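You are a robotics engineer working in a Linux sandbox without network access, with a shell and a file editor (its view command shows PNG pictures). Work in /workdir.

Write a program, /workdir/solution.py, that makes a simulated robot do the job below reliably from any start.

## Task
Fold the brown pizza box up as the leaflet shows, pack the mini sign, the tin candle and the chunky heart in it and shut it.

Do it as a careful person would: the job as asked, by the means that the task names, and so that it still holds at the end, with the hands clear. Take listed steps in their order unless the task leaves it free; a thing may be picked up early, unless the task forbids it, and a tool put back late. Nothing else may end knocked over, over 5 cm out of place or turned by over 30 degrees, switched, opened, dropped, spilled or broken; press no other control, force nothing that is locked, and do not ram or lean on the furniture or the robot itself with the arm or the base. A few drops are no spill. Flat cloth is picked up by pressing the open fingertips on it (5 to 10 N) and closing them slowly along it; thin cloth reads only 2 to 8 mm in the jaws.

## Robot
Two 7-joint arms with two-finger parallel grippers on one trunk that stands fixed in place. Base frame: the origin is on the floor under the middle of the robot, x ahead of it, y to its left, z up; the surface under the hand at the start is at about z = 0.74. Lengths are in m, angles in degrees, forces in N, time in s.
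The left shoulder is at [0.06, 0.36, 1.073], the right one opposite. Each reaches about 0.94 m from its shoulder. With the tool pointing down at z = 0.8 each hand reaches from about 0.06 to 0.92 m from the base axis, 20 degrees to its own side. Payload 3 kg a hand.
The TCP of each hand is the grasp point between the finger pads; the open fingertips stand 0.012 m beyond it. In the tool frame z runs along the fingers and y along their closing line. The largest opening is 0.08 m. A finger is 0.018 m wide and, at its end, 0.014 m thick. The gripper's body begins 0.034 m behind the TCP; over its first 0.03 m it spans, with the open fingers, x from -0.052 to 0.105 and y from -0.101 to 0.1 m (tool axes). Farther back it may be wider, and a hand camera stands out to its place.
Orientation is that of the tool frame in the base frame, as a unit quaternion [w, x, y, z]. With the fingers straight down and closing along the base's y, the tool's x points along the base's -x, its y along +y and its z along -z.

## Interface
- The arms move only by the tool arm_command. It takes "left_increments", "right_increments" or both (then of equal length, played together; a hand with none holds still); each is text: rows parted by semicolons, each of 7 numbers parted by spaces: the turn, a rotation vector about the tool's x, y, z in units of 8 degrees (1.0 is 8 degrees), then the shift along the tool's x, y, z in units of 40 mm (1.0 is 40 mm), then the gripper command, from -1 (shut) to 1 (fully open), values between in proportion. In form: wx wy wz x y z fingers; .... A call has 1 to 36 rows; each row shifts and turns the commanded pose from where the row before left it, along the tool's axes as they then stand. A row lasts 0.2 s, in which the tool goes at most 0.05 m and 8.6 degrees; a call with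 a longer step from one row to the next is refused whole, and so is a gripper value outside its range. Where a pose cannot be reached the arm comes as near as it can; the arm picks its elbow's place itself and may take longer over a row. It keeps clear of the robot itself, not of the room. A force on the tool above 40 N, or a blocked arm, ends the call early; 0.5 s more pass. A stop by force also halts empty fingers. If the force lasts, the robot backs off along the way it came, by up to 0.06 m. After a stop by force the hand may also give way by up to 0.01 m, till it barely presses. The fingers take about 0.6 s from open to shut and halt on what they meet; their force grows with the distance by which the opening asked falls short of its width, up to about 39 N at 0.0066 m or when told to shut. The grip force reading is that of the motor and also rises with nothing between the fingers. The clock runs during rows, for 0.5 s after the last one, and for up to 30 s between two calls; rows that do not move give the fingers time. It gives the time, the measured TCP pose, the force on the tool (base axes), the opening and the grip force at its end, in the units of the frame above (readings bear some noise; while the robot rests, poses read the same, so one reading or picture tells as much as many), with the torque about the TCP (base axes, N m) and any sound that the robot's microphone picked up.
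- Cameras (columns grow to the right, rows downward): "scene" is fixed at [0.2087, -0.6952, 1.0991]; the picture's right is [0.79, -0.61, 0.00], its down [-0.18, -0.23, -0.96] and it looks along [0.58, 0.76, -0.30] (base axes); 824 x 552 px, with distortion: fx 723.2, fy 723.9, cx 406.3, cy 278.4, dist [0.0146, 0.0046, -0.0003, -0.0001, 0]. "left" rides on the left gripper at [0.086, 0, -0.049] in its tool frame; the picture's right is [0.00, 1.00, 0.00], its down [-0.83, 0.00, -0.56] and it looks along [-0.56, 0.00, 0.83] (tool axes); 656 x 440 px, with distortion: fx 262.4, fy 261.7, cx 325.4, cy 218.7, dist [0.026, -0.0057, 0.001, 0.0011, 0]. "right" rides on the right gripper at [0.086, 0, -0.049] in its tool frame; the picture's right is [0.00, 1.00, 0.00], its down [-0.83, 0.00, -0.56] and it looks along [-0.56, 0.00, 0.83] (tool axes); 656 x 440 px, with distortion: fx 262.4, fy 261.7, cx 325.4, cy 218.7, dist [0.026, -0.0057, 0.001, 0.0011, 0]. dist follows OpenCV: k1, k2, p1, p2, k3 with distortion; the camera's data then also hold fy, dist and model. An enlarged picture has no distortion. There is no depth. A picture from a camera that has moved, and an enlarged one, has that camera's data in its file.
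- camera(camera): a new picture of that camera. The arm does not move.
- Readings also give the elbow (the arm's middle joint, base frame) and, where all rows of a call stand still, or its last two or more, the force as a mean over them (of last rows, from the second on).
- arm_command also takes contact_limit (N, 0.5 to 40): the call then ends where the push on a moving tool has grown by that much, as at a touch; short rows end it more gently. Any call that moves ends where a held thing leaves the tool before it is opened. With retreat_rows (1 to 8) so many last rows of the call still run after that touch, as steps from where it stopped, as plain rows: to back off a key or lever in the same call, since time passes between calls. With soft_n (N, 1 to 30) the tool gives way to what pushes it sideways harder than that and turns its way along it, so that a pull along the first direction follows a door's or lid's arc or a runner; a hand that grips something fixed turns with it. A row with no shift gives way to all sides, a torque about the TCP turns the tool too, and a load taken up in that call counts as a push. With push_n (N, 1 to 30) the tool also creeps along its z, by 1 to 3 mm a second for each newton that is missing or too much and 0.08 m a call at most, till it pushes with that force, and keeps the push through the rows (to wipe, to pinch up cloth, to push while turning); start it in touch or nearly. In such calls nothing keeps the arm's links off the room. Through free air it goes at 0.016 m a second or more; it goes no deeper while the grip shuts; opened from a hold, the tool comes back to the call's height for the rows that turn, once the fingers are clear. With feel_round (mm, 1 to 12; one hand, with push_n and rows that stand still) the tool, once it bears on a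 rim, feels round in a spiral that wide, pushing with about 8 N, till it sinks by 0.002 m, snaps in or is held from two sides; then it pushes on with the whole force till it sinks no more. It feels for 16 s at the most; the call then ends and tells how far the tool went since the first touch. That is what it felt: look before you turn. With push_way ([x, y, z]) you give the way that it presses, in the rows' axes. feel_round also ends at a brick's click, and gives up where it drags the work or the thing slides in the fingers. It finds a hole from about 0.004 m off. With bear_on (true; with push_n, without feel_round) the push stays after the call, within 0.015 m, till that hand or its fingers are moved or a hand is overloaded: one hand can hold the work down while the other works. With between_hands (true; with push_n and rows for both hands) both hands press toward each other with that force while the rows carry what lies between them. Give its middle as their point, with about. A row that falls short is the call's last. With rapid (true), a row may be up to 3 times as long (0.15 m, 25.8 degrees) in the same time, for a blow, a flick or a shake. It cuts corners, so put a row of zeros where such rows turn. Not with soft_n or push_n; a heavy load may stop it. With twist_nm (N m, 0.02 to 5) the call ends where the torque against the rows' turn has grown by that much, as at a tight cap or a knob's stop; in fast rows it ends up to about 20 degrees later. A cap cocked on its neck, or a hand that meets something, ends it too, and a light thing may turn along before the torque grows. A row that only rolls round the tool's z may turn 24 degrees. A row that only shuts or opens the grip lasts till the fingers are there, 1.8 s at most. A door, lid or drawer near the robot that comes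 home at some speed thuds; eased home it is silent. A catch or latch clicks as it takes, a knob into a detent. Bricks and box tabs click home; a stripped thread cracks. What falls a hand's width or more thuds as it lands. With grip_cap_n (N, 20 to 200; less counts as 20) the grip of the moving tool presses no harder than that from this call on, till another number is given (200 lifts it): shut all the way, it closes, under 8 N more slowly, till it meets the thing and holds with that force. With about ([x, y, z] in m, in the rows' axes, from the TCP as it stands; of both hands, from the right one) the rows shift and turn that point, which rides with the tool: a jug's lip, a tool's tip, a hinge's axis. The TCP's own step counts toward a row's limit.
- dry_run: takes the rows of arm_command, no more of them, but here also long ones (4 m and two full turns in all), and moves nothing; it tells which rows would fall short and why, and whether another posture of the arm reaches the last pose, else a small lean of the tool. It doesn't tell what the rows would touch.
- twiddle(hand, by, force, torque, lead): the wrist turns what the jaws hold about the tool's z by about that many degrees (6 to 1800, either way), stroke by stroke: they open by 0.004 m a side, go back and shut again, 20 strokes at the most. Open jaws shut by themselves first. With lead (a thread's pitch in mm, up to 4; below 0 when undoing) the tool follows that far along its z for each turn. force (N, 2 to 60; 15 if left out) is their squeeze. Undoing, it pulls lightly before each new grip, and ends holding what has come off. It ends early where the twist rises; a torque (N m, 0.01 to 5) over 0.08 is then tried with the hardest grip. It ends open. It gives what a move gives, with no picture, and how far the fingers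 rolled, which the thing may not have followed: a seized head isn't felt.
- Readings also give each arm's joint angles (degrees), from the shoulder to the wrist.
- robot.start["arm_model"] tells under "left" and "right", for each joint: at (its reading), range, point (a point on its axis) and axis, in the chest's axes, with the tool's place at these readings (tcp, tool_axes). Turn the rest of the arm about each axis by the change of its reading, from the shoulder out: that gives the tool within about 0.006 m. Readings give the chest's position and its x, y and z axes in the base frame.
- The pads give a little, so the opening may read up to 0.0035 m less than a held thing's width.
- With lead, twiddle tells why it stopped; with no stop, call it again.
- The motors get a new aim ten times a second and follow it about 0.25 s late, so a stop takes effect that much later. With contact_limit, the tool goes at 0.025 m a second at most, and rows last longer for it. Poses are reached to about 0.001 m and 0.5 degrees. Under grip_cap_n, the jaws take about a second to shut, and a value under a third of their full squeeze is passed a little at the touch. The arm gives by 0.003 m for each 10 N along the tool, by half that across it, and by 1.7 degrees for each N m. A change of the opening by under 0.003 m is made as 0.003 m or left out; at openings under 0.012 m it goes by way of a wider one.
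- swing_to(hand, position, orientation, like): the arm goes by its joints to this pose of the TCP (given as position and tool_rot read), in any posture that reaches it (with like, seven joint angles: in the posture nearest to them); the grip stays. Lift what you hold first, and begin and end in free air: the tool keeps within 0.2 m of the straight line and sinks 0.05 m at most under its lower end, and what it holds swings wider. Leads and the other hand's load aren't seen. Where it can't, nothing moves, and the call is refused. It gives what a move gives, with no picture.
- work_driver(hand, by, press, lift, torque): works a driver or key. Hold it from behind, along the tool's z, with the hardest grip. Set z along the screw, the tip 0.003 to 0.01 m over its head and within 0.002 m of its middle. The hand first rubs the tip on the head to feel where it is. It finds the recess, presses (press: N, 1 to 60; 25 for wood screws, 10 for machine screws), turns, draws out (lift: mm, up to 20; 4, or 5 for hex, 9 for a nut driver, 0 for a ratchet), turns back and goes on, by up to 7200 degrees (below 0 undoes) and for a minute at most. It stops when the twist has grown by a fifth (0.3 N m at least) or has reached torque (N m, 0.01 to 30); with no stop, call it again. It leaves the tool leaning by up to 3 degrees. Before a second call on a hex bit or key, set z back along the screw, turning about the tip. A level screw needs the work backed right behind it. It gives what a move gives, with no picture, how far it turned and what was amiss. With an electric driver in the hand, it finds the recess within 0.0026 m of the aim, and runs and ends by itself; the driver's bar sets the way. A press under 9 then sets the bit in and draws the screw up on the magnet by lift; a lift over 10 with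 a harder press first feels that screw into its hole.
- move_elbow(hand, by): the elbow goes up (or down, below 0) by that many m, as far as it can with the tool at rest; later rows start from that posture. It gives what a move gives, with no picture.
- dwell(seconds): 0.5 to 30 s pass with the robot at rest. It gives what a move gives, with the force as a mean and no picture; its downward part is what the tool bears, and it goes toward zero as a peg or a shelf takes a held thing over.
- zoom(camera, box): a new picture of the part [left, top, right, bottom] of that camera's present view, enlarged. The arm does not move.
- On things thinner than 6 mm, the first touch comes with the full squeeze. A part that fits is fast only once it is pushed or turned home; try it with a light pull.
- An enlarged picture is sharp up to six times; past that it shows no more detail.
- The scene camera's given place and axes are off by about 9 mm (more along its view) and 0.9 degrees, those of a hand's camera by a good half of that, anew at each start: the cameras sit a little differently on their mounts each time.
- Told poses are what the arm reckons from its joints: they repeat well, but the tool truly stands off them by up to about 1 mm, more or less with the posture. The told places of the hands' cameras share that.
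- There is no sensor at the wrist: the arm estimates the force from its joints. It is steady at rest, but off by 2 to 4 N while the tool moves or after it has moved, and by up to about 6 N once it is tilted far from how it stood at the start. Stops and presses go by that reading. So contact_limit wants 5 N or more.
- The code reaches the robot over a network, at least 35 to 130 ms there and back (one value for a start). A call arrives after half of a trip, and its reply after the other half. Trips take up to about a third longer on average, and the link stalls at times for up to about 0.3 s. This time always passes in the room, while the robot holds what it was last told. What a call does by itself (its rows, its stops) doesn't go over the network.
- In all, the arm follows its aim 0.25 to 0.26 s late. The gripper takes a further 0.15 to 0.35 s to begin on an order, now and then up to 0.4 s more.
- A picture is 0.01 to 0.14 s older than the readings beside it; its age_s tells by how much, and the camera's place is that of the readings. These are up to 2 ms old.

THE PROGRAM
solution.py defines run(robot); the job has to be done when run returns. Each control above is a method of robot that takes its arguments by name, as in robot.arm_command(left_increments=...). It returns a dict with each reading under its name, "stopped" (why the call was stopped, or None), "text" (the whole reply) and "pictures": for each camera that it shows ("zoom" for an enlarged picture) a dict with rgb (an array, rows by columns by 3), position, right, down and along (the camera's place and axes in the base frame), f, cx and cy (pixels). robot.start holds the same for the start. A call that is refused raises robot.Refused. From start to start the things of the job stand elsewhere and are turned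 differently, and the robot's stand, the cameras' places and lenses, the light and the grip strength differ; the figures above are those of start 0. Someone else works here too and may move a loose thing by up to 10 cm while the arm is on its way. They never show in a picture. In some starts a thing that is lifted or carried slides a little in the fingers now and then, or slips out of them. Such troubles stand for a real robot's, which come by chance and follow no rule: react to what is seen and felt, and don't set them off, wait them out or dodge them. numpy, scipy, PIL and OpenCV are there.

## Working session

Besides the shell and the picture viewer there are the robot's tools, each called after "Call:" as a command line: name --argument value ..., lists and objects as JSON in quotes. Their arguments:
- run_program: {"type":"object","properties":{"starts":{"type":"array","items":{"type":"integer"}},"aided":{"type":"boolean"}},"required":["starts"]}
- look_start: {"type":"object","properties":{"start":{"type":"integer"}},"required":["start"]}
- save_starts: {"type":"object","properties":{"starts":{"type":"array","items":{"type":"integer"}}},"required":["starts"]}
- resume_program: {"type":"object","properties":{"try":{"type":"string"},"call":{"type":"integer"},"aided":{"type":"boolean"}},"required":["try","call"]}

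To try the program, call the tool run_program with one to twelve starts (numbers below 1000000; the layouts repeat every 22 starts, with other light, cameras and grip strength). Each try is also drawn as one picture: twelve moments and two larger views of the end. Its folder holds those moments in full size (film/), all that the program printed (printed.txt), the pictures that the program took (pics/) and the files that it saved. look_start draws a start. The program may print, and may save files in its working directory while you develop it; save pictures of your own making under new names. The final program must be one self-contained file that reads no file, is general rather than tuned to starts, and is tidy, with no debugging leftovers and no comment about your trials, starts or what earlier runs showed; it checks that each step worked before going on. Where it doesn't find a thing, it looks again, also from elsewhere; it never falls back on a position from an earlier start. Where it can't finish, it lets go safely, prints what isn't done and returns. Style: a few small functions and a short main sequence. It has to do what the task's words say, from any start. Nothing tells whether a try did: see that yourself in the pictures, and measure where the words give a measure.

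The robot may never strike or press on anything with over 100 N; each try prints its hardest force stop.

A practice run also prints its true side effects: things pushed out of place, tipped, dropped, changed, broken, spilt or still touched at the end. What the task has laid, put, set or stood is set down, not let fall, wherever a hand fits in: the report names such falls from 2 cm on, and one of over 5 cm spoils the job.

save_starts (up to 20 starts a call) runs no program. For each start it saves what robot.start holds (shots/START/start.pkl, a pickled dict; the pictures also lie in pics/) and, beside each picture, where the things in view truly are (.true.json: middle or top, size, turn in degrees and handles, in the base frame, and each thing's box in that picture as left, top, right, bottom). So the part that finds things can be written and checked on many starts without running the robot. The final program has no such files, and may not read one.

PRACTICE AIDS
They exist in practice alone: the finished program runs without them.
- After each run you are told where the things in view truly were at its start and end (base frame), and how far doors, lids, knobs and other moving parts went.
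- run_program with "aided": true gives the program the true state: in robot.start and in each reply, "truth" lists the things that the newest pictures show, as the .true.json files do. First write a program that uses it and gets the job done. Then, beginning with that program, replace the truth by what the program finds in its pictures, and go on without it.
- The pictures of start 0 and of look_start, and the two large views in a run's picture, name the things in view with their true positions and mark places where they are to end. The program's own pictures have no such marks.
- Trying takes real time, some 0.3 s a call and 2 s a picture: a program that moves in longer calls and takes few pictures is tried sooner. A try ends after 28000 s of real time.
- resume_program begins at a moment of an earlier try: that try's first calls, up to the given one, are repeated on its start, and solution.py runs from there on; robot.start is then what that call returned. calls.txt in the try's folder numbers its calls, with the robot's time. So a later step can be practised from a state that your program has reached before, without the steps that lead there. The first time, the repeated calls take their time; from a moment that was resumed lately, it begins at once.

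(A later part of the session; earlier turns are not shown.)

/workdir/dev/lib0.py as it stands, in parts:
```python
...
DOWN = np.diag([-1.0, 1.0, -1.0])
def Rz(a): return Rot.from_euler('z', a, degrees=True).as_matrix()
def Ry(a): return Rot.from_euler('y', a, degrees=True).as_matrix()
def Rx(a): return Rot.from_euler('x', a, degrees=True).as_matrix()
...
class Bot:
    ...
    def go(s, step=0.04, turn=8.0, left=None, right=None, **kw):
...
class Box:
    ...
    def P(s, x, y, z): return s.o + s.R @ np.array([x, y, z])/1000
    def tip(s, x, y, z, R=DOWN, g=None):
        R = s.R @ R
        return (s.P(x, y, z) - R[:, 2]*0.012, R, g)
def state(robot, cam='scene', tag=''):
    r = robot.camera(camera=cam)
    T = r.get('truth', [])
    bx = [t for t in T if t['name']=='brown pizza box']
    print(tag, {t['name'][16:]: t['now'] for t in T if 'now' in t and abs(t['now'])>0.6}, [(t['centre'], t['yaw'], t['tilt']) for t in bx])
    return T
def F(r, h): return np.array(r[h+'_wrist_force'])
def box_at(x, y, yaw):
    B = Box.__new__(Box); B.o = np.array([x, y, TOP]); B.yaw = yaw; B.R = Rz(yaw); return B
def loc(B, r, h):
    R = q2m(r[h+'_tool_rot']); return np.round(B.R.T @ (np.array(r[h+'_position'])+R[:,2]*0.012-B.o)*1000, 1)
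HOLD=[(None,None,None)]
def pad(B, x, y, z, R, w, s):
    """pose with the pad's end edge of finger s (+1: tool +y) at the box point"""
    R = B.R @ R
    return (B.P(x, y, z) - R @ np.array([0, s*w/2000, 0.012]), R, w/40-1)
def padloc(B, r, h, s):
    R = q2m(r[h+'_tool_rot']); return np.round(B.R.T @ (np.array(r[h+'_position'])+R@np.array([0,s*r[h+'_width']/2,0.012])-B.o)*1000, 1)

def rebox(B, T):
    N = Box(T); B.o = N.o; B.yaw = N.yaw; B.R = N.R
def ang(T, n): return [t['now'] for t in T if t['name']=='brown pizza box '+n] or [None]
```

Call:
run_program --starts '[19]' --aided true

```text
start 19: the program ran to its end; ended at 25 s after 26 calls; force stops 0; side effects: shipper is still touched; shipper left side is still touched; picture: runs/014_start19/film.png
truly, at the start (base frame, m): brown pizza box middle [0.608, 0.016, 0.741], turned -173.0 degrees; mini sign middle [0.538, -0.375, 0.751], turned -118.0 degrees; brown pizza box inside top [0.608, 0.014, 0.743], turned -173.0 degrees; tin candle middle [0.875, -0.31, 0.756], turned -101.0 degrees; chunky heart middle [0.712, 0.261, 0.75], turned -158.0 degrees; brown pizza box wall top middle [0.591, 0.158, 0.741], turned to -0.0 degrees (shut 90.0, open 0.0); brown pizza box inner wall middle [0.588, 0.185, 0.741], turned to 0.0 degrees (shut 90.0, open 0.0); brown pizza box front wall middle [0.594, 0.131, 0.741], turned to -0.0 degrees (shut 90.0, open 0.0); brown pizza box right front ear middle [0.484, 0.12, 0.741], turned to -0.0 degrees (shut 90.0, open 0.0); brown pizza box left front ear middle [0.704, 0.146, 0.741], turned to -0.0 degrees (shut 90.0, open 0.0); brown pizza box right lid wing middle [0.535, -0.224, 0.741], turned to 0.0 degrees (shut 90.0, open 0.0); brown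 pizza box right side middle [0.498, 0.003, 0.741], turned to 0.0 degrees (shut 90.0, open 0.0); brown pizza box right back ear middle [0.512, -0.111, 0.741], turned to 0.0 degrees (shut 90.0, open 0.0); brown pizza box left side middle [0.718, 0.029, 0.741], turned to 0.0 degrees (shut 90.0, open 0.0); brown pizza box lid middle [0.635, -0.209, 0.741], turned to 0.0 degrees (shut 90.0, open 0.0); brown pizza box back wall middle [0.622, -0.099, 0.741], turned to -0.0 degrees (shut 90.0, open 0.0)
truly, at the end (base frame, m): brown pizza box middle [0.614, 0.017, 0.741], turned -174.0 degrees; brown pizza box inside top [0.614, 0.015, 0.743], turned -174.0 degrees; tin candle middle [0.875, -0.31, 0.756], turned -101.0 degrees; chunky heart middle [0.712, 0.261, 0.75], turned -158.0 degrees; brown pizza box right side middle [0.504, 0.005, 0.748], turned to 14.4 degrees (shut 90.0, open 0.0); brown pizza box left side middle [0.724, 0.029, 0.741], turned to 0.1 degrees (shut 90.0, open 0.0); brown pizza box back wall middle [0.626, -0.098, 0.741], turned to 0.1 degrees (shut 90.0, open 0.0); brown pizza box right front ear middle [0.492, 0.122, 0.748], turned to -0.0 degrees (shut 90.0, open 0.0); brown pizza box left back ear middle [0.736, -0.085, 0.742], turned to 0.1 degrees (shut 90.0, open 0.0); brown pizza box front wall middle [0.601, 0.132, 0.742], turned to -0.0 degrees (shut 90.0, open 0.0); brown pizza box right back ear middle [0.517, -0.11, 0.747], turned to 0.1 degrees (shut 90.0, open 0.0); brown pizza box wall top middle [0.598, 0.159, 0.742], turned to -0.0 degrees (shut 90.0, open 0.0); brown pizza box left front ear middle [0.711, 0.146, 0.742], turned to -0.0 degrees (shut 90.0, open 0.0); brown pizza box inner wall middle [0.595, 0.186, 0.742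], turned to -0.0 degrees (shut 90.0, open 0.0); brown pizza box lid middle [0.638, -0.208, 0.742], turned to -0.1 degrees (shut 90.0, open 0.0); brown pizza box left lid wing middle [0.739, -0.2, 0.742], turned to 0.0 degrees (shut 90.0, open 0.0)
truly, parts that move: brown pizza box wall top turns from 90 (shut) to 0 (open) degrees: -0 at the start, -0 to -0 on the way, -0 at the end; brown pizza box inner wall turns from 90 (shut) to 0 (open) degrees: 0 at the start, 0 to 0 on the way, -0 at the end; brown pizza box front wall turns from 90 (shut) to 0 (open) degrees: -0 at the start, -0 to -0 on the way, -0 at the end; brown pizza box right front ear turns from 90 (shut) to 0 (open) degrees: -0 at the start, -0 to -0 on the way, -0 at the end; brown pizza box left front ear turns from 90 (shut) to 0 (open) degrees: -0 at the start, -0 to -0 on the way, -0 at the end; brown pizza box right lid wing turns from 90 (shut) to 0 (open) degrees: 0 at the start, 0 to 0 on the way, 0 at the end; brown pizza box right side turns from 90 (shut) to 0 (open) degrees: 0 at the start, 0 to 14.4 on the way, 14.4 at the end; brown pizza box right back ear turns from 90 (shut) to 0 (open) degrees: 0 at the start, 0 to 0.1 on the way, 0.1 at the end
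pad 2.5 5 [-132.7   19.9    3.5] [-4.2 -0.6  4.3] [-6.2 -2.8 27.3]
    3 [-132.    20.1    4.9] [-2.1 -0.7  1. ] 1.6 1.3 [0.61, 0.017, 0.741]
    6 [-131.5   20.1    8.2] [-2.1 -1.1  0.8] 4.9 4.1 [0.61, 0.017, 0.741]
    10 [-129.2   19.6   12.8] [ 1.4 -0.5  1.9] 0.9 0.8 [0.61, 0.017, 0.741]
 {'right side': 0.9} [([0.61, 0.017, 0.741], -173.0, 0)]
[0.6102 0.017  0.74  ] 6.591693009298654
pad 2.5 8 [-132.6   20.     2.9] [-11.3   0.    4.3] [-3.5 -3.2 29.1]
    3 [-131.6   20.2    4.2] [-10.6  -0.5   1.3] 1.7 1.4 [0.612, 0.017, 0.741]
    6 [-131.    20.3    6.6] [-10.4  -0.6  -0.3] 4.6 3.8 [0.613, 0.017, 0.741]
    10 [-130.7   20.2   10.1] [-8.6  0.4 -1.4] 8.7 7.3 [0.613, 0.017, 0.741]
    15 [-129.5   19.9   14.9] [-8.7 -0.3 -1.7] 14.1 11.7 [0.613, 0.017, 0.741]
    22 [-129.    19.9   15.3] [-9.5 -0.2 -1.9] 14.4 11.9 [0.613, 0.017, 0.741]
    28 [-128.6   20.1   15.5] [-9.2  0.  -1.8] 14.4 11.9 [0.614, 0.017, 0.741]
```

```bash
cd /workdir; cat dev/lib0.py > solution.py; cat >> solution.py <<'E'
def run(robot):
    b = Bot(robot); B = box_at(0.613,0.017,6.3); b.g={'left':1,'right':1}
    R0=Rz(-90)@DOWN
    def L(x,z,lean=2,w=80,y=20,t=15): return pad(B,x,y,z+2.5,Ry(-lean)@Rx(-t)@R0,w,-1)
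    print(robot.start['text'][-330:])
    r = b.go(left=[L(-127,20,2.5)]); print(r['text'][-330:])
    robot.camera(camera='scene')
    r = b.go(left=[L(-128,15,8,y=24,t=22),L(-124,20,12,y=28,t=22),L(-116,26,15,y=32,t=22)]+HOLD*2,step=0.004)
    print(r['text'][-330:],padloc(B,r,'left',-1), F(r,'left')); state(robot,'right')
    for x,z,lean in ((-108,27,10),(-89,33,3),(-72,35,0),(-58,28,0)):
        r = b.go(left=[L(x,z,lean,y=45,t=22)]+HOLD*2,step=0.01); print(padloc(B,r,'left',-1), F(r,'left')); state(robot,'right')
        r = b.go(left=[L(-128,12,lean,y=45,t=22)]+HOLD*2,step=0.01); print('   ',F(r,'left'),end=''); state(robot,'right',tag='released')
    robot.dwell(seconds=20);state(robot,'right',tag='20 s')
E
```

```text
(no output)
```

Call:
resume_program --try "014_start19" --call 21 --aided true

```text
start 19: the program ran to its end; ended at 64 s after 22 calls; force stops 0; side effects: shipper is still touched; shipper left side is still touched; picture: runs/015_start19/film.png
truly, at the start (base frame, m): brown pizza box middle [0.608, 0.016, 0.741], turned -173.0 degrees; mini sign middle [0.538, -0.375, 0.751], turned -118.0 degrees; brown pizza box inside top [0.608, 0.014, 0.743], turned -173.0 degrees; tin candle middle [0.875, -0.31, 0.756], turned -101.0 degrees; chunky heart middle [0.712, 0.261, 0.75], turned -158.0 degrees; brown pizza box wall top middle [0.591, 0.158, 0.741], turned to -0.0 degrees (shut 90.0, open 0.0); brown pizza box inner wall middle [0.588, 0.185, 0.741], turned to 0.0 degrees (shut 90.0, open 0.0); brown pizza box front wall middle [0.594, 0.131, 0.741], turned to -0.0 degrees (shut 90.0, open 0.0); brown pizza box right front ear middle [0.484, 0.12, 0.741], turned to -0.0 degrees (shut 90.0, open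 0.0); brown pizza box left front ear middle [0.704, 0.146, 0.741], turned to -0.0 degrees (shut 90.0, open 0.0); brown pizza box right lid wing middle [0.535, -0.224, 0.741], turned to 0.0 degrees (shut 90.0, open 0.0); brown pizza box right side middle [0.498, 0.003, 0.741], turned to 0.0 degrees (shut 90.0, open 0.0); brown pizza box right back ear middle [0.512, -0.111, 0.741], turned to 0.0 degrees (shut 90.0, open 0.0); brown pizza box left side middle [0.718, 0.029, 0.741], turned to 0.0 degrees (shut 90.0, open 0.0); brown pizza box lid middle [0.635, -0.209, 0.741], turned to 0.0 degrees (shut 90.0, open 0.0); brown pizza box back wall middle [0.622, -0.099, 0.741], turned to -0.0 degrees (shut 90.0, open 0.0)
truly, at the end (base frame, m): brown pizza box middle [0.613, 0.017, 0.741], turned -174.0 degrees; mini sign middle [0.538, -0.375, 0.751], turned -118.0 degrees; brown pizza box inside top [0.613, 0.015, 0.743], turned -174.0 degrees; tin candle middle [0.875, -0.31, 0.756], turned -101.0 degrees; chunky heart middle [0.712, 0.261, 0.75], turned -158.0 degrees; brown pizza box right side middle [0.503, 0.005, 0.742], turned to 0.1 degrees (shut 90.0, open 0.0); brown pizza box right front ear middle [0.49, 0.121, 0.742], turned to -0.0 degrees (shut 90.0, open 0.0); brown pizza box left side middle [0.723, 0.029, 0.742], turned to 0.1 degrees (shut 90.0, open 0.0); brown pizza box back wall middle [0.626, -0.098, 0.741], turned to 0.1 degrees (shut 90.0, open 0.0); brown pizza box front wall middle [0.6, 0.132, 0.741], turned to -0.0 degrees (shut 90.0, open 0.0); brown pizza box left back ear middle [0.736, -0.085, 0.742], turned to 0.1 degrees (shut 90.0, open 0.0); brown pizza box wall top middle [0.597, 0.159, 0.742], turned to -0.0 degrees (shut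 90.0, open 0.0); brown pizza box inner wall middle [0.594, 0.186, 0.742], turned to -0.0 degrees (shut 90.0, open 0.0); brown pizza box left front ear middle [0.71, 0.146, 0.742], turned to -0.0 degrees (shut 90.0, open 0.0); brown pizza box right back ear middle [0.516, -0.11, 0.742], turned to 0.1 degrees (shut 90.0, open 0.0); brown pizza box lid middle [0.638, -0.208, 0.742], turned to -0.1 degrees (shut 90.0, open 0.0)
truly, parts that move: brown pizza box wall top turns from 90 (shut) to 0 (open) degrees: -0 at the start, -0 to -0 on the way, -0 at the end; brown pizza box inner wall turns from 90 (shut) to 0 (open) degrees: 0 at the start, 0 to 0 on the way, -0 at the end; brown pizza box front wall turns from 90 (shut) to 0 (open) degrees: -0 at the start, -0 to -0 on the way, -0 at the end; brown pizza box right front ear turns from 90 (shut) to 0 (open) degrees: -0 at the start, -0 to -0 on the way, -0 at the end; brown pizza box left front ear turns from 90 (shut) to 0 (open) degrees: -0 at the start, -0 to -0 on the way, -0 at the end; brown pizza box right lid wing turns from 90 (shut) to 0 (open) degrees: 0 at the start, 0 to 0 on the way, 0 at the end; brown pizza box right side turns from 90 (shut) to 0 (open) degrees: 0 at the start, 0 to 14.1 on the way, 0.1 at the end; brown pizza box right back ear turns from 90 (shut) to 0 (open) degrees: 0 at the start, 0 to 0.1 on the way, 0.1 at the end
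, 0.42, -0.1]
right_width: 0.0796
right_finger_force: 0.1
right_joint angles: [12.9, 50.8, 17.8, 96.0, 0.9, 29.9, -73.6]
right_elbow: [0.342, -0.2698, 1.2121]
left joints allow a turn about the tool's z of: [20.0, -70.0]
chest position: [-0.0007, 0.0, 1.0729]
chest axes: [[1.0, 0.0, 0.0007], [0.0, 1.0, 0.0], [-0.0007, 0.0, 1.0]]
4, 0.44, -0.09]
right_width: 0.0796
right_finger_force: 0.1
right_joint angles: [12.9, 50.8, 17.8, 96.0, 0.9, 29.9, -73.6]
right_elbow: [0.341, -0.2701, 1.212]
left joints allow a turn about the tool's z of: [0.0, -70.0]
chest position: [-0.0005, 0.0, 1.0729]
chest axes: [[1.0, 0.0, 0.0006], [0.0, 1.0, 0.0], [-0.0006, 0.0, 1.0]]
, 0.42, -0.12]
right_width: 0.0796
right_finger_force: 0.0
right_joint angles: [12.9, 50.8, 17.8, 96.0, 0.9, 29.9, -73.6]
right_elbow: [0.341, -0.2701, 1.212]
left joints allow a turn about the tool's z of: [30.0, -80.0]
chest position: [-0.0005, 0.0, 1.0729]
chest axes: [[1.0, 0.0, 0.0006], [0.0, 1.0, 0.0], [-0.0006, 0.0, 1.0]] [-115.9   31.7   24.4] [ 0.2  0.4 -0.9]
 {} [([0.613, 0.017, 0.741], -174.0, 0)]
[-108.2   44.4   25.3] [ 0.2 -1.1  1.3]
 {} [([0.613, 0.017, 0.741], -174.0, 0)]
    [ 0.  -0.8  2.1]released {} [([0.613, 0.017, 0.741], -174.0, 0)]
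[-89.1  44.7  31.8] [ 1.4 -0.2  1.1]
 {} [([0.613, 0.017, 0.741], -174.0, 0)]
    [ 0.6 -0.6  0.7]released {} [([0.613, 0.017, 0.741], -174.0, 0)]
[-72.2  45.1  33.7] [1.6 0.  1.2]
 {} [([0.613, 0.017, 0.741], -174.0, 0)]
    [0.1 0.3 1.5]released {} [([0.613, 0.017, 0.741], -174.0, 0)]
[-58.   45.3  27.3] [-0.2  0.6  1.6]
 {} [([0.613, 0.017, 0.741], -174.0, 0)]
    [ 0.6 -0.3  1.8]released {} [([0.613, 0.017, 0.741], -174.0, 0)]
20 s {} [([0.613, 0.017, 0.741], -174.0, 0)]
```

```bash
cd /workdir; cat dev/lib0.py > solution.py; cat >> solution.py <<'E'
def run(robot):
    b = Bot(robot); B = Box(robot.start['truth'])
    R0=Rz(-90)@DOWN
    def L(x,z,lean=2,w=80,y=30,t=20): return pad(B,x,y,z+3.1,Ry(-lean)@Rx(-t)@R0,w,-1)
    RH = Rx(20)@Rz(90)@DOWN
    r = b.go(right=[B.tip(35,-40,100,RH,1),B.tip(35,-40,10,RH,1)], left=[L(-142,100),L(-142,8)])
    r = b.go(right=HOLD*4, push_n=28, bear_on=True, push_way=list((B.R@RH).T@[0,0,-1]))
    r = b.go(left=[L(-141,0,2.5),L(-125,0,2.5)]+HOLD,step=0.004); print(padloc(B,r,'left',-1), F(r,'left'))
    r = b.go(left=[L(-124.5,4,3),L(-124,8,5),L(-123,12,9),L(-121,16,14),L(-118,20,20)]+HOLD*2,step=0.01)
    print(padloc(B,r,'left',-1), F(r,'left')); T=state(robot,'right'); rebox(B,T)
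    if ang(T,'right side')[0]<5: return
    for x,z,lean in ((-115,20,20),(-105,27,10),(-89,33,3),(-72,35,0),(-58,28,0)):
        r = b.go(left=[L(x,z,lean,y=55)]+HOLD*2,step=0.01); print(padloc(B,r,'left',-1), F(r,'left'),end=''); state(robot,'right')
        if x>-110:
            r = b.go(left=[L(-125,12,15,y=55)]+HOLD*2,step=0.01); print('   ',F(r,'left'),end=''); state(robot,'right',tag='released')
    robot.dwell(seconds=20);state(robot,'right',tag='20 s')
E
```

```text
(no output)
```

Call:
run_program --starts '[19]' --aided true

```text
start 19: the program ran to its end; ended at 10 s after 5 calls; force stops 0; side effects: shipper is still touched; shipper left side is still touched; picture: runs/016_start19/film.png
truly, at the start (base frame, m): brown pizza box middle [0.608, 0.016, 0.741], turned -173.0 degrees; mini sign middle [0.538, -0.375, 0.751], turned -118.0 degrees; brown pizza box inside top [0.608, 0.014, 0.743], turned -173.0 degrees; tin candle middle [0.875, -0.31, 0.756], turned -101.0 degrees; chunky heart middle [0.712, 0.261, 0.75], turned -158.0 degrees; brown pizza box wall top middle [0.591, 0.158, 0.741], turned to -0.0 degrees (shut 90.0, open 0.0); brown pizza box inner wall middle [0.588, 0.185, 0.741], turned to 0.0 degrees (shut 90.0, open 0.0); brown pizza box front wall middle [0.594, 0.131, 0.741], turned to -0.0 degrees (shut 90.0, open 0.0); brown pizza box right front ear middle [0.484, 0.12, 0.741], turned to -0.0 degrees (shut 90.0, open 0.0); brown pizza box left front ear middle [0.704, 0.146, 0.741], turned to -0.0 degrees (shut 90.0, open 0.0); brown pizza box right lid wing middle [0.535, -0.224, 0.741], turned to 0.0 degrees (shut 90.0, open 0.0); brown pizza box right side middle [0.498, 0.003, 0.741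], turned to 0.0 degrees (shut 90.0, open 0.0); brown pizza box right back ear middle [0.512, -0.111, 0.741], turned to 0.0 degrees (shut 90.0, open 0.0); brown pizza box left side middle [0.718, 0.029, 0.741], turned to 0.0 degrees (shut 90.0, open 0.0); brown pizza box lid middle [0.635, -0.209, 0.741], turned to 0.0 degrees (shut 90.0, open 0.0); brown pizza box back wall middle [0.622, -0.099, 0.741], turned to -0.0 degrees (shut 90.0, open 0.0)
truly, at the end (base frame, m): brown pizza box middle [0.614, 0.017, 0.741], turned -174.0 degrees; brown pizza box inside top [0.614, 0.015, 0.743], turned -174.0 degrees; tin candle middle [0.875, -0.31, 0.756], turned -101.0 degrees; chunky heart middle [0.712, 0.261, 0.75], turned -158.0 degrees; brown pizza box right side middle [0.504, 0.006, 0.741], turned to 0.1 degrees (shut 90.0, open 0.0); brown pizza box back wall middle [0.626, -0.098, 0.741], turned to 0.2 degrees (shut 90.0, open 0.0); brown pizza box left side middle [0.724, 0.028, 0.741], turned to 0.1 degrees (shut 90.0, open 0.0); brown pizza box right front ear middle [0.492, 0.123, 0.742], turned to 0.0 degrees (shut 90.0, open 0.0); brown pizza box left back ear middle [0.736, -0.086, 0.742], turned to 0.1 degrees (shut 90.0, open 0.0); brown pizza box front wall middle [0.603, 0.132, 0.742], turned to 0.1 degrees (shut 90.0, open 0.0); brown pizza box wall top middle [0.6, 0.159, 0.742], turned to -0.0 degrees (shut 90.0, open 0.0); brown pizza box right back ear middle [0.516, -0.109, 0.742], turned to 0.1 degrees (shut 90.0, open 0.0); brown pizza box inner wall middle [0.597, 0.186, 0.742], turned to -0.0 degrees (shut 90.0, open 0.0); brown pizza box left front ear middle [0.712, 0.145, 0.742], turned to -0.0 degrees (shut 90.0, open 0.0); brown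 pizza box lid middle [0.637, -0.208, 0.742], turned to -0.2 degrees (shut 90.0, open 0.0); brown pizza box left lid wing middle [0.738, -0.201, 0.742], turned to 0.0 degrees (shut 90.0, open 0.0)
truly, parts that move: brown pizza box wall top turns from 90 (shut) to 0 (open) degrees: -0 at the start, -0 to -0 on the way, -0 at the end; brown pizza box inner wall turns from 90 (shut) to 0 (open) degrees: 0 at the start, 0 to 0 on the way, -0 at the end; brown pizza box front wall turns from 90 (shut) to 0 (open) degrees: -0 at the start, -0 to 0.1 on the way, 0.1 at the end; brown pizza box right front ear turns from 90 (shut) to 0 (open) degrees: -0 at the start, -0 to -0 on the way, 0 at the end; brown pizza box left front ear turns from 90 (shut) to 0 (open) degrees: -0 at the start, -0 to -0 on the way, -0 at the end; brown pizza box right lid wing turns from 90 (shut) to 0 (open) degrees: 0 at the start, 0 to 0 on the way, 0 at the end; brown pizza box right side turns from 90 (shut) to 0 (open) degrees: 0 at the start, 0 to 0.1 on the way, 0.1 at the end; brown pizza box right back ear turns from 90 (shut) to 0 (open) degrees: 0 at the start, 0 to 0.1 on the way, 0.1 at the end
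[-129.8   30.1    3.7] [-8.5  1.5  6.8]
[-117.6   30.5   22.7] [ 3.1 -0.1  1.1]
 {} [([0.614, 0.017, 0.741], -174.0, 0)]
```

```bash
cd /workdir; cat dev/lib0.py > solution.py; cat >> solution.py <<'E'
def run(robot):
    b = Bot(robot); B = Box(robot.start['truth'])
    R0=Rz(-90)@DOWN
    def L(x,z,lean=2,w=80,y=55,t=12): return pad(B,x,y,z,Ry(-lean)@Rx(-t)@R0,w,-1)
    RH = Rx(18)@Rz(90)@DOWN
    r = b.go(right=[B.tip(-10,-55,100,RH,1),B.tip(-10,-55,10,RH,1)], left=[L(-150,100,25),L(-150,-8,25)])
    r = b.go(right=HOLD*4, push_n=25, bear_on=True, push_way=list((B.R@RH).T@[0,0,-1]))
    print(loc(B,r,'right'),F(r,'right'),F(r,'left'))
    def rep(tag):
        r=b.last; T=robot.camera(camera='right')['truth']
        print(tag,padloc(B,r,'left',-1), F(r,'left'),loc(B,r,'right'),F(r,'right'),ang(T,'right side'),T[0]['centre'],T[0]['yaw'])
    b.go(left=[L(-130,-8,25)]+HOLD*2,step=0.01); rep('under')
    for x,z,lean in ((-128,2,25),(-124,10,25),(-118,17,22),(-105,27,10),(-89,33,3),(-72,35,0),(-58,28,0)):
        r = b.go(left=[L(x,z,lean)]+HOLD*2,step=0.01); rep('fold')
        if x>-125:
            r = b.go(left=[L(-128,-3,25) if x<-100 else L(-128,10,15)]+HOLD*2,step=0.01); rep('   released')
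    robot.dwell(seconds=20);rep('20 s')
E
```

```text
(no output)
```

Call:
run_program --starts '[21]' --aided true

```text
start 21: the program ran to its end; ended at 54 s after 32 calls; force stops 0; side effects: shipper is still touched; picture: runs/017_start21/film.png
truly, at the start (base frame, m): brown pizza box middle [0.665, 0.054, 0.741], turned -176.0 degrees; mini sign middle [0.921, -0.336, 0.751], turned -136.0 degrees; brown pizza box inside top [0.666, 0.052, 0.743], turned -176.0 degrees; tin candle middle [0.696, -0.377, 0.756], turned -150.0 degrees; chunky heart middle [0.674, 0.33, 0.75], turned 87.0 degrees; brown pizza box right front ear middle [0.546, 0.162, 0.741], turned to -0.0 degrees (shut 90.0, open 0.0); brown pizza box inner wall middle [0.652, 0.223, 0.741], turned to 0.0 degrees (shut 90.0, open 0.0); brown pizza box wall top middle [0.654, 0.197, 0.741], turned to -0.0 degrees (shut 90.0, open 0.0); brown pizza box front wall middle [0.657, 0.169, 0.741], turned to -0.0 degrees (shut 90.0, open 0.0); brown pizza box right side middle [0.555, 0.045, 0.741], turned to -0.0 degrees (shut 90.0, open 0.0); brown pizza box right lid wing middle [0.583, -0.183, 0.741], turned to 0.0 degrees (shut 90.0, open 0.0); brown pizza box lid flap middle [0.691, -0.277, 0.741], turned to 0.0 degrees (shut 90.0, open 0.0); brown pizza box left front ear middle [0.767, 0.179, 0.741], turned to -0.0 degrees (shut 90.0, open 0.0); brown pizza box right back ear middle [0.564, -0.07, 0.741], turned to 0.0 degrees (shut 90.0, open 0.0); brown pizza box lid middle [0.683, -0.172, 0.741], turned to 0.0 degrees (shut 90.0, open 0.0); brown pizza box left side middle [0.776, 0.062, 0.741], turned to 0.0 degrees (shut 90.0, open 0.0)
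truly, at the end (base frame, m): brown pizza box middle [0.691, 0.045, 0.741], turned 173.0 degrees; mini sign middle [0.921, -0.336, 0.751], turned -136.0 degrees; brown pizza box inside top [0.691, 0.044, 0.743], turned 173.0 degrees; chunky heart middle [0.674, 0.33, 0.75], turned 87.0 degrees; brown pizza box right side middle [0.586, 0.058, 0.757], turned to 38.8 degrees (shut 90.0, open 0.0); brown pizza box back wall middle [0.677, -0.07, 0.742], turned to 0.3 degrees (shut 90.0, open 0.0); brown pizza box right front ear middle [0.601, 0.175, 0.757], turned to -0.0 degrees (shut 90.0, open 0.0); brown pizza box right back ear middle [0.572, -0.056, 0.756], turned to -1.3 degrees (shut 90.0, open 0.0); brown pizza box left side middle [0.801, 0.032, 0.742], turned to 0.1 degrees (shut 90.0, open 0.0); brown pizza box left back ear middle [0.786, -0.083, 0.742], turned to 1.3 degrees (shut 90.0, open 0.0); brown pizza box front wall middle [0.705, 0.16, 0.742], turned to -0.0 degrees (shut 90.0, open 0.0); brown pizza box wall top middle [0.708, 0.187, 0.742], turned to -0.0 degrees (shut 90.0, open 0.0); brown pizza box lid middle [0.663, -0.179, 0.742], turned to -0.3 degrees (shut 90.0, open 0.0); brown pizza box inner wall middle [0.712, 0.214, 0.742], turned to -0.0 degrees (shut 90.0, open 0.0); brown pizza box right lid wing middle [0.563, -0.17, 0.742], turned to 0.0 degrees (shut 90.0, open 0.0); brown pizza box left lid wing middle [0.762, -0.195, 0.742], turned to -0.0 degrees (shut 90.0, open 0.0)
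truly, parts that move: brown pizza box right front ear turns from 90 (shut) to 0 (open) degrees: -0 at the start, -0 to -0 on the way, -0 at the end; brown pizza box inner wall turns from 90 (shut) to 0 (open) degrees: 0 at the start, 0 to 0 on the way, -0 at the end; brown pizza box wall top turns from 90 (shut) to 0 (open) degrees: -0 at the start, -0 to -0 on the way, -0 at the end; brown pizza box front wall turns from 90 (shut) to 0 (open) degrees: -0 at the start, -0 to -0 on the way, -0 at the end; brown pizza box right side turns from 90 (shut) to 0 (open) degrees: -0 at the start, -0 to 75 on the way, 38.8 at the end; brown pizza box right lid wing turns from 90 (shut) to 0 (open) degrees: 0 at the start, 0 to 0 on the way, 0 at the end; brown pizza box lid flap turns from 90 (shut) to 0 (open) degrees: 0 at the start, 0 to 0 on the way, 0 at the end; brown pizza box left front ear turns from 90 (shut) to 0 (open) degrees: -0 at the start, -0 to -0 on the way, -0 at the end
[ -9.6 -55.1   5.5] [-6.1 -2.1 24.2] [-0.1 -0.4 -0.4]
under [-130.    55.2   -6.8] [-1.2 -0.4 -1. ] [ -9.5 -55.    5.5] [-5.7 -2.  24. ] [0.4] [0.666, 0.054, 0.741] -176.0
fold [-128.7   55.2    2. ] [-1.3  0.  -4.3] [ -8.7 -55.    5.4] [-4.5 -1.9 23.1] [9.2] [0.668, 0.054, 0.741] -176.0
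fold [-125.4   55.8    9.5] [-5.6 -0.1 -6.1] [ -7.  -55.1   5.4] [-3.7 -0.4 25.1] [18.1] [0.669, 0.054, 0.741] -176.0
   released [-128.    54.2   -2.2] [ 1.  -0.4 -0.2] [ -6.8 -55.1   5.4] [-3.2 -0.3 24.9] [5.0] [0.67, 0.054, 0.741] -176.0
fold [-120.4   55.    15.6] [-5.5 -0.2 -4.6] [ -4.6 -55.3   5.3] [ 3.3  1.3 24.5] [24.2] [0.673, 0.054, 0.741] -177.0
   released [-128.2   55.1   -1.8] [ 0.7 -0.7 -1. ] [ -4.6 -55.3   5.3] [ 3.6  2.4 24.7] [6.9] [0.673, 0.054, 0.741] -177.0
fold [-108.7   54.9   28.2] [-8.4 -0.1  0.6] [ -3.8 -56.    5.5] [ 5.2  3.1 24.2] [41.3] [0.676, 0.052, 0.741] -179.0
   released [-127.8   54.9   -2.2] [-0.2 -0.2 -0.8] [ -3.9 -55.8   5.5] [ 4.9  3.2 24.3] [17.8] [0.676, 0.052, 0.741] -179.0
fold [-90.8  54.4  33.7] [-5.1 -1.  -0.8] [ -3.8 -55.7   5.5] [ 5.1  3.6 23.9] [68.0] [0.677, 0.052, 0.741] -179.0
   released [-128.4   55.1   10.4] [1.  0.1 0.5] [ -3.8 -55.7   5.5] [ 4.6  3.6 24.2] [32.6] [0.677, 0.052, 0.741] -179.0
fold [-77.2  54.6  33.5] [-11.6   0.7  -2.7] [ -0.7 -59.2   5.9] [13.9 -0.5 23.7] [72.2] [0.684, 0.048, 0.744] 177.0
   released [-128.6   54.7   11.1] [ 0.8  0.1 -0.7] [ -2.7 -57.4   5.5] [ 6.4 -0.7 25.8] [36.2] [0.684, 0.048, 0.741] 177.0
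fold [-62.   55.7  25.7] [-10.4   2.   -3.1] [ -0.9 -59.3   5.8] [11.7 -3.1 24.9] [75.0] [0.692, 0.044, 0.742] 173.0
   released [-127.9   54.6   10.9] [ 0.7 -0.6  0.2] [ -2.1 -58.2   5.4] [ 9.5 -3.7 25.3] [38.8] [0.692, 0.044, 0.741] 173.0
20 s [-127.9   54.6   10.9] [ 0.7 -0.6  0.2] [ -2.1 -58.2   5.4] [ 9.5 -3.7 25.3] [38.8] [0.691, 0.045, 0.741] 173.0
```

```bash
cd /workdir
cat dev/lib0.py > solution.py; cat >> solution.py <<'E'
def run(robot):
    b = Bot(robot); B = Box(robot.start['truth'])
    def L(x,z,lean=0,g=-1,y=0): 
        R=B.R@Ry(lean)@Rz(180)@DOWN if 0 else B.R@Ry(lean)@DOWN
        return (B.P(x,y,z)-R@np.array([0.009,0,0.012]),R,g)
    RH = Ry(-20)@DOWN
    r = b.go(right=[B.tip(-70,0,100,RH,1),B.tip(-70,0,10,RH,1)], left=[L(142,100),L(142,8)])
    print(loc(B,r,'right'),loc(B,r,'left'))
    r = b.go(right=HOLD*4, push_n=28, bear_on=True, push_way=list((B.R@RH).T@[0,0,-1]))
    def rep(tag,pic=True):
        r=b.last; T=robot.camera(camera='right')['truth'] if pic else None
        print(tag,loc(B,r,'left'), F(r,'left'),loc(B,r,'right'),F(r,'right'),*((ang(T,'left side'),T[0]['centre'],T[0]['yaw'],T[0]['tilt']) if pic else ()))
        return T
    robot.camera(camera='scene')
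    for g,over,step in ((-1,8,0.003),(1,8,0.003),(1,12,0.003),(-1,12,0.003),(1,8,0.01),(1,5,0.003)):
        b.go(left=[L(142,15,0,g),L(142,5,0,g)]+HOLD*2)
        b.go(left=[L(142,0,0,g),L(134.6-over,0,0,g)]+HOLD,step=0.004); rep((g,over,step),False)
        arc=lambda z:L(86.6+np.sqrt(48**2-z*z)-over,z,0,g)
        b.go(left=[arc(z) for z in (5,10,14)]+HOLD,step=step); T=rep('    up')
        a=ang(T,'left side')[0]
        if a>3: b.go(left=[L(142,14,0,g)],step=0.02)
        b.go(left=[L(142,25,0,g),L(120,25,0,g),L(120,1,0,g),L(120,25,0,g)],step=0.01)
        T=rep('    flat'); 
        for t in T: t['now']=0
        rebox(B,T)
E
```

```text
(no output)
```

Call:
run_program --starts '[6]' --aided true

```text
start 6: the program ran to its end; ended at 57 s after 40 calls; force stops 1, the hardest at 40 N; side effects: shipper is still touched; picture: runs/018_start6/film.png
truly, at the start (base frame, m): brown pizza box middle [0.574, 0.095, 0.741], turned -177.0 degrees; mini sign middle [0.618, -0.327, 0.751], turned -92.0 degrees; brown pizza box inside top [0.574, 0.094, 0.743], turned -177.0 degrees; tin candle middle [0.844, -0.317, 0.756], turned -105.0 degrees; chunky heart middle [0.659, 0.348, 0.75], turned 83.0 degrees; brown pizza box front wall middle [0.567, 0.211, 0.741], turned to -0.0 degrees (shut 90.0, open 0.0); brown pizza box wall top middle [0.566, 0.238, 0.741], turned to -0.0 degrees (shut 90.0, open 0.0); brown pizza box inner wall middle [0.564, 0.265, 0.741], turned to 0.0 degrees (shut 90.0, open 0.0); brown pizza box left front ear middle [0.678, 0.219, 0.741], turned to -0.0 degrees (shut 90.0, open 0.0); brown pizza box left side middle [0.684, 0.102, 0.741], turned to 0.0 degrees (shut 90.0, open 0.0); brown pizza box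 right front ear middle [0.457, 0.206, 0.741], turned to -0.0 degrees (shut 90.0, open 0.0); brown pizza box right lid wing middle [0.486, -0.139, 0.741], turned to 0.0 degrees (shut 90.0, open 0.0); brown pizza box right side middle [0.463, 0.089, 0.741], turned to -0.0 degrees (shut 90.0, open 0.0); brown pizza box lid flap middle [0.593, -0.236, 0.741], turned to 0.0 degrees (shut 90.0, open 0.0); brown pizza box lid middle [0.587, -0.131, 0.741], turned to 0.0 degrees (shut 90.0, open 0.0); brown pizza box back wall middle [0.58, -0.02, 0.741], turned to -0.0 degrees (shut 90.0, open 0.0)
truly, at the end (base frame, m): brown pizza box middle [0.519, 0.093, 0.741], turned -176.0 degrees; mini sign middle [0.618, -0.327, 0.751], turned -92.0 degrees; brown pizza box inside top [0.519, 0.091, 0.743], turned -176.0 degrees; tin candle middle [0.844, -0.317, 0.756], turned -105.0 degrees; chunky heart middle [0.659, 0.348, 0.75], turned 83.0 degrees; brown pizza box left side middle [0.63, 0.101, 0.741], turned to -0.0 degrees (shut 90.0, open 0.0); brown pizza box right side middle [0.409, 0.085, 0.742], turned to 1.2 degrees (shut 90.0, open 0.0); brown pizza box front wall middle [0.511, 0.208, 0.742], turned to 0.1 degrees (shut 90.0, open 0.0); brown pizza box back wall middle [0.527, -0.023, 0.741], turned to 0.0 degrees (shut 90.0, open 0.0); brown pizza box left back ear middle [0.638, -0.014, 0.742], turned to 0.4 degrees (shut 90.0, open 0.0); brown pizza box left front ear middle [0.621, 0.218, 0.742], turned to 0.3 degrees (shut 90.0, open 0.0); brown pizza box wall top middle [0.509, 0.236, 0.742], turned to -0.0 degrees (shut 90.0, open 0.0); brown pizza box right front ear middle [0.401, 0.202, 0.742], turned to 0.0 degrees (shut 90.0, open 0.0); brown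 pizza box right back ear middle [0.417, -0.03, 0.742], turned to 0.1 degrees (shut 90.0, open 0.0); brown pizza box inner wall middle [0.507, 0.263, 0.742], turned to -0.0 degrees (shut 90.0, open 0.0); brown pizza box lid middle [0.535, -0.133, 0.742], turned to -0.0 degrees (shut 90.0, open 0.0)
truly, parts that move: brown pizza box front wall turns from 90 (shut) to 0 (open) degrees: -0 at the start, -0 to 0.1 on the way, 0.1 at the end; brown pizza box wall top turns from 90 (shut) to 0 (open) degrees: -0 at the start, -0 to -0 on the way, -0 at the end; brown pizza box inner wall turns from 90 (shut) to 0 (open) degrees: 0 at the start, 0 to 0 on the way, -0 at the end; brown pizza box left front ear turns from 90 (shut) to 0 (open) degrees: -0 at the start, -0 to 0.3 on the way, 0.3 at the end; brown pizza box left side turns from 90 (shut) to 0 (open) degrees: 0 at the start, -0.1 to 12.3 on the way, -0 at the end; brown pizza box right front ear turns from 90 (shut) to 0 (open) degrees: -0 at the start, -0 to -0 on the way, 0 at the end; brown pizza box right lid wing turns from 90 (shut) to 0 (open) degrees: 0 at the start, 0 to 0 on the way, 0 at the end; brown pizza box right side turns from 90 (shut) to 0 (open) degrees: -0 at the start, -0 to 1.8 on the way, 1.2 at the end
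o far: 1, the hardest at 40 N']
(1, 8, 0.003) [136.7  -0.1   0.7] [ 4.3 -0.6 -0.7] [-70.9   0.7   6.2] [-0.7  2.2  1.3]
   !! ['stops so far: 1, the hardest at 40 N']
    up [132.6   0.8  13.4] [ 0.6 -0.9 -2.3] [-70.8   0.8   6.2] [-0.3  1.4  1.8] [0.1] [0.563, 0.096, 0.741] -177.0 0
   !! ['stops so far: 1, the hardest at 40 N']
    flat [129.1  -1.   24.7] [-0.1 -0.7 -3.2] [-70.9   0.8   6.2] [-0.4  1.   1.4] [-0.1] [0.563, 0.096, 0.742] -177.0 0
   !! ['stops so far: 1, the hardest at 40 N']
   !! ['stops so far: 1, the hardest at 40 N']
(1, 12, 0.003) [132.2  -0.6   0.7] [4.3 0.2 1.4] [-61.5   1.3   6.2] [-0.9  2.3  0.6]
   !! ['stops so far: 1, the hardest at 40 N']
    up [128.9   0.5  13.2] [ 0.8 -0.6 -3.3] [-61.4   1.2   6.2] [0.2 1.1 0.5] [0.4] [0.549, 0.095, 0.741] -176.0 0
   !! ['stops so far: 1, the hardest at 40 N']
    flat [128.8   0.   25.5] [ 0.7 -0.4 -3.1] [-61.5   1.3   6.2] [0.2 1.8 0.3] [-0.0] [0.549, 0.095, 0.741] -176.0 0
   !! ['stops so far: 1, the hardest at 40 N']
   !! ['stops so far: 1, the hardest at 40 N']
(-1, 12, 0.003) [132.1   0.3   0.9] [5.5 1.  0.9] [-47.7   1.1   6.2] [-1.3  0.7  0.9]
   !! ['stops so far: 1, the hardest at 40 N']
    up [129.1   0.1  12.5] [ 3.3  1.1 -2.6] [-48.    1.2   7.3] [-1.9 -0.7  3.9] [2.3] [0.535, 0.094, 0.744] -176.0 2
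   !! ['stops so far: 1, the hardest at 40 N']
    flat [128.4  -0.3  24.7] [-0.7 -0.4 -1.9] [-47.6   1.    6.1] [-0.4  0.6  0.6] [-0.0] [0.536, 0.094, 0.741] -176.0 0
   !! ['stops so far: 1, the hardest at 40 N']
   !! ['stops so far: 1, the hardest at 40 N']
(1, 8, 0.01) [135.7  -0.4   0.7] [ 5.9 -0.8  0.8] [-33.8   2.1   6.1] [-1.2  1.   0.8]
   !! ['stops so far: 1, the hardest at 40 N']
    up [132.8   0.6  13.2] [-0.1 -0.7 -2.8] [-33.7   2.1   6.1] [-0.7  1.8  0.1] [0.3] [0.526, 0.094, 0.741] -176.0 0
   !! ['stops so far: 1, the hardest at 40 N']
    flat [129.2  -0.2  24.8] [ 0.6 -0.6 -2.9] [-33.8   2.1   6.1] [-0.7  1.3  0.1] [-0.0] [0.526, 0.094, 0.741] -176.0 0
   !! ['stops so far: 1, the hardest at 40 N']
   !! ['stops so far: 1, the hardest at 40 N']
(1, 5, 0.003) [140.   -0.2   0.7] [5.3 1.3 0.3] [-24.2   1.3   6.1] [-0.7  1.3  0. ]
   !! ['stops so far: 1, the hardest at 40 N']
    up [135.9  -0.4  13.5] [ 0.3 -0.6 -2.9] [-24.1   1.3   6.1] [-0.4  1.4  0.8] [0.4] [0.519, 0.093, 0.741] -176.0 0
   !! ['stops so far: 1, the hardest at 40 N']
    flat [128.9   0.5  24.9] [ 0.9 -1.6 -2.2] [-24.2   1.3   6.1] [-0.3  1.1  0.4] [-0.0] [0.519, 0.093, 0.741] -176.0 0
```

```bash
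cd /workdir; head -8 runs/018_start6/printed.txt | cut -c1-330; sed -i "s/extra = s.last\['text'\].split('chest axes')\[-1\].split('\\\\n')\[1:\]/extra = [l for l in s.last['text'].split('chest axes')[-1].split('\\\\n')[1:] if not l.startswith('stops so far')]/" dev/lib0.py; grep -n "extra =" dev/lib0.py
```

```text
[-70.5   0.8  10.2] [150.5  -0.4   7.4]
(-1, 8, 0.003) [142.    1.6   3.2] [19.8  0.4 -2.2] [-71.8   2.1   5.7] [-9.1 -4.2 28.7]
    up [140.3   1.8  17.4] [20.   1.8 -3.2] [-72.3   2.2   5.9] [-10.1  -5.   29.6] [12.3] [0.572, 0.097, 0.744] -177.0 2
   !! ['stops so far: 1, the hardest at 40 N', 'stopped in row 1 (right hand): the force on the tool passed its limit at 40 N (the readings are from after the stop); the commanded pose is now the measured one']
   !! ['stops so far: 1, the hardest at 40 N']
    flat [128.9   0.2  24.3] [ 0.6 -0.1 -2.8] [-72.    2.3   6.2] [0.7 1.7 0.6] [-0.0] [0.573, 0.097, 0.742] -177.0 0
   !! ['stops so far: 1, the hardest at 40 N']
   !! ['stops so far: 1, the hardest at 40 N']
36:            extra = [l for l in s.last['text'].split('chest axes')[-1].split('\n')[1:] if not l.startswith('stops so far')]
```

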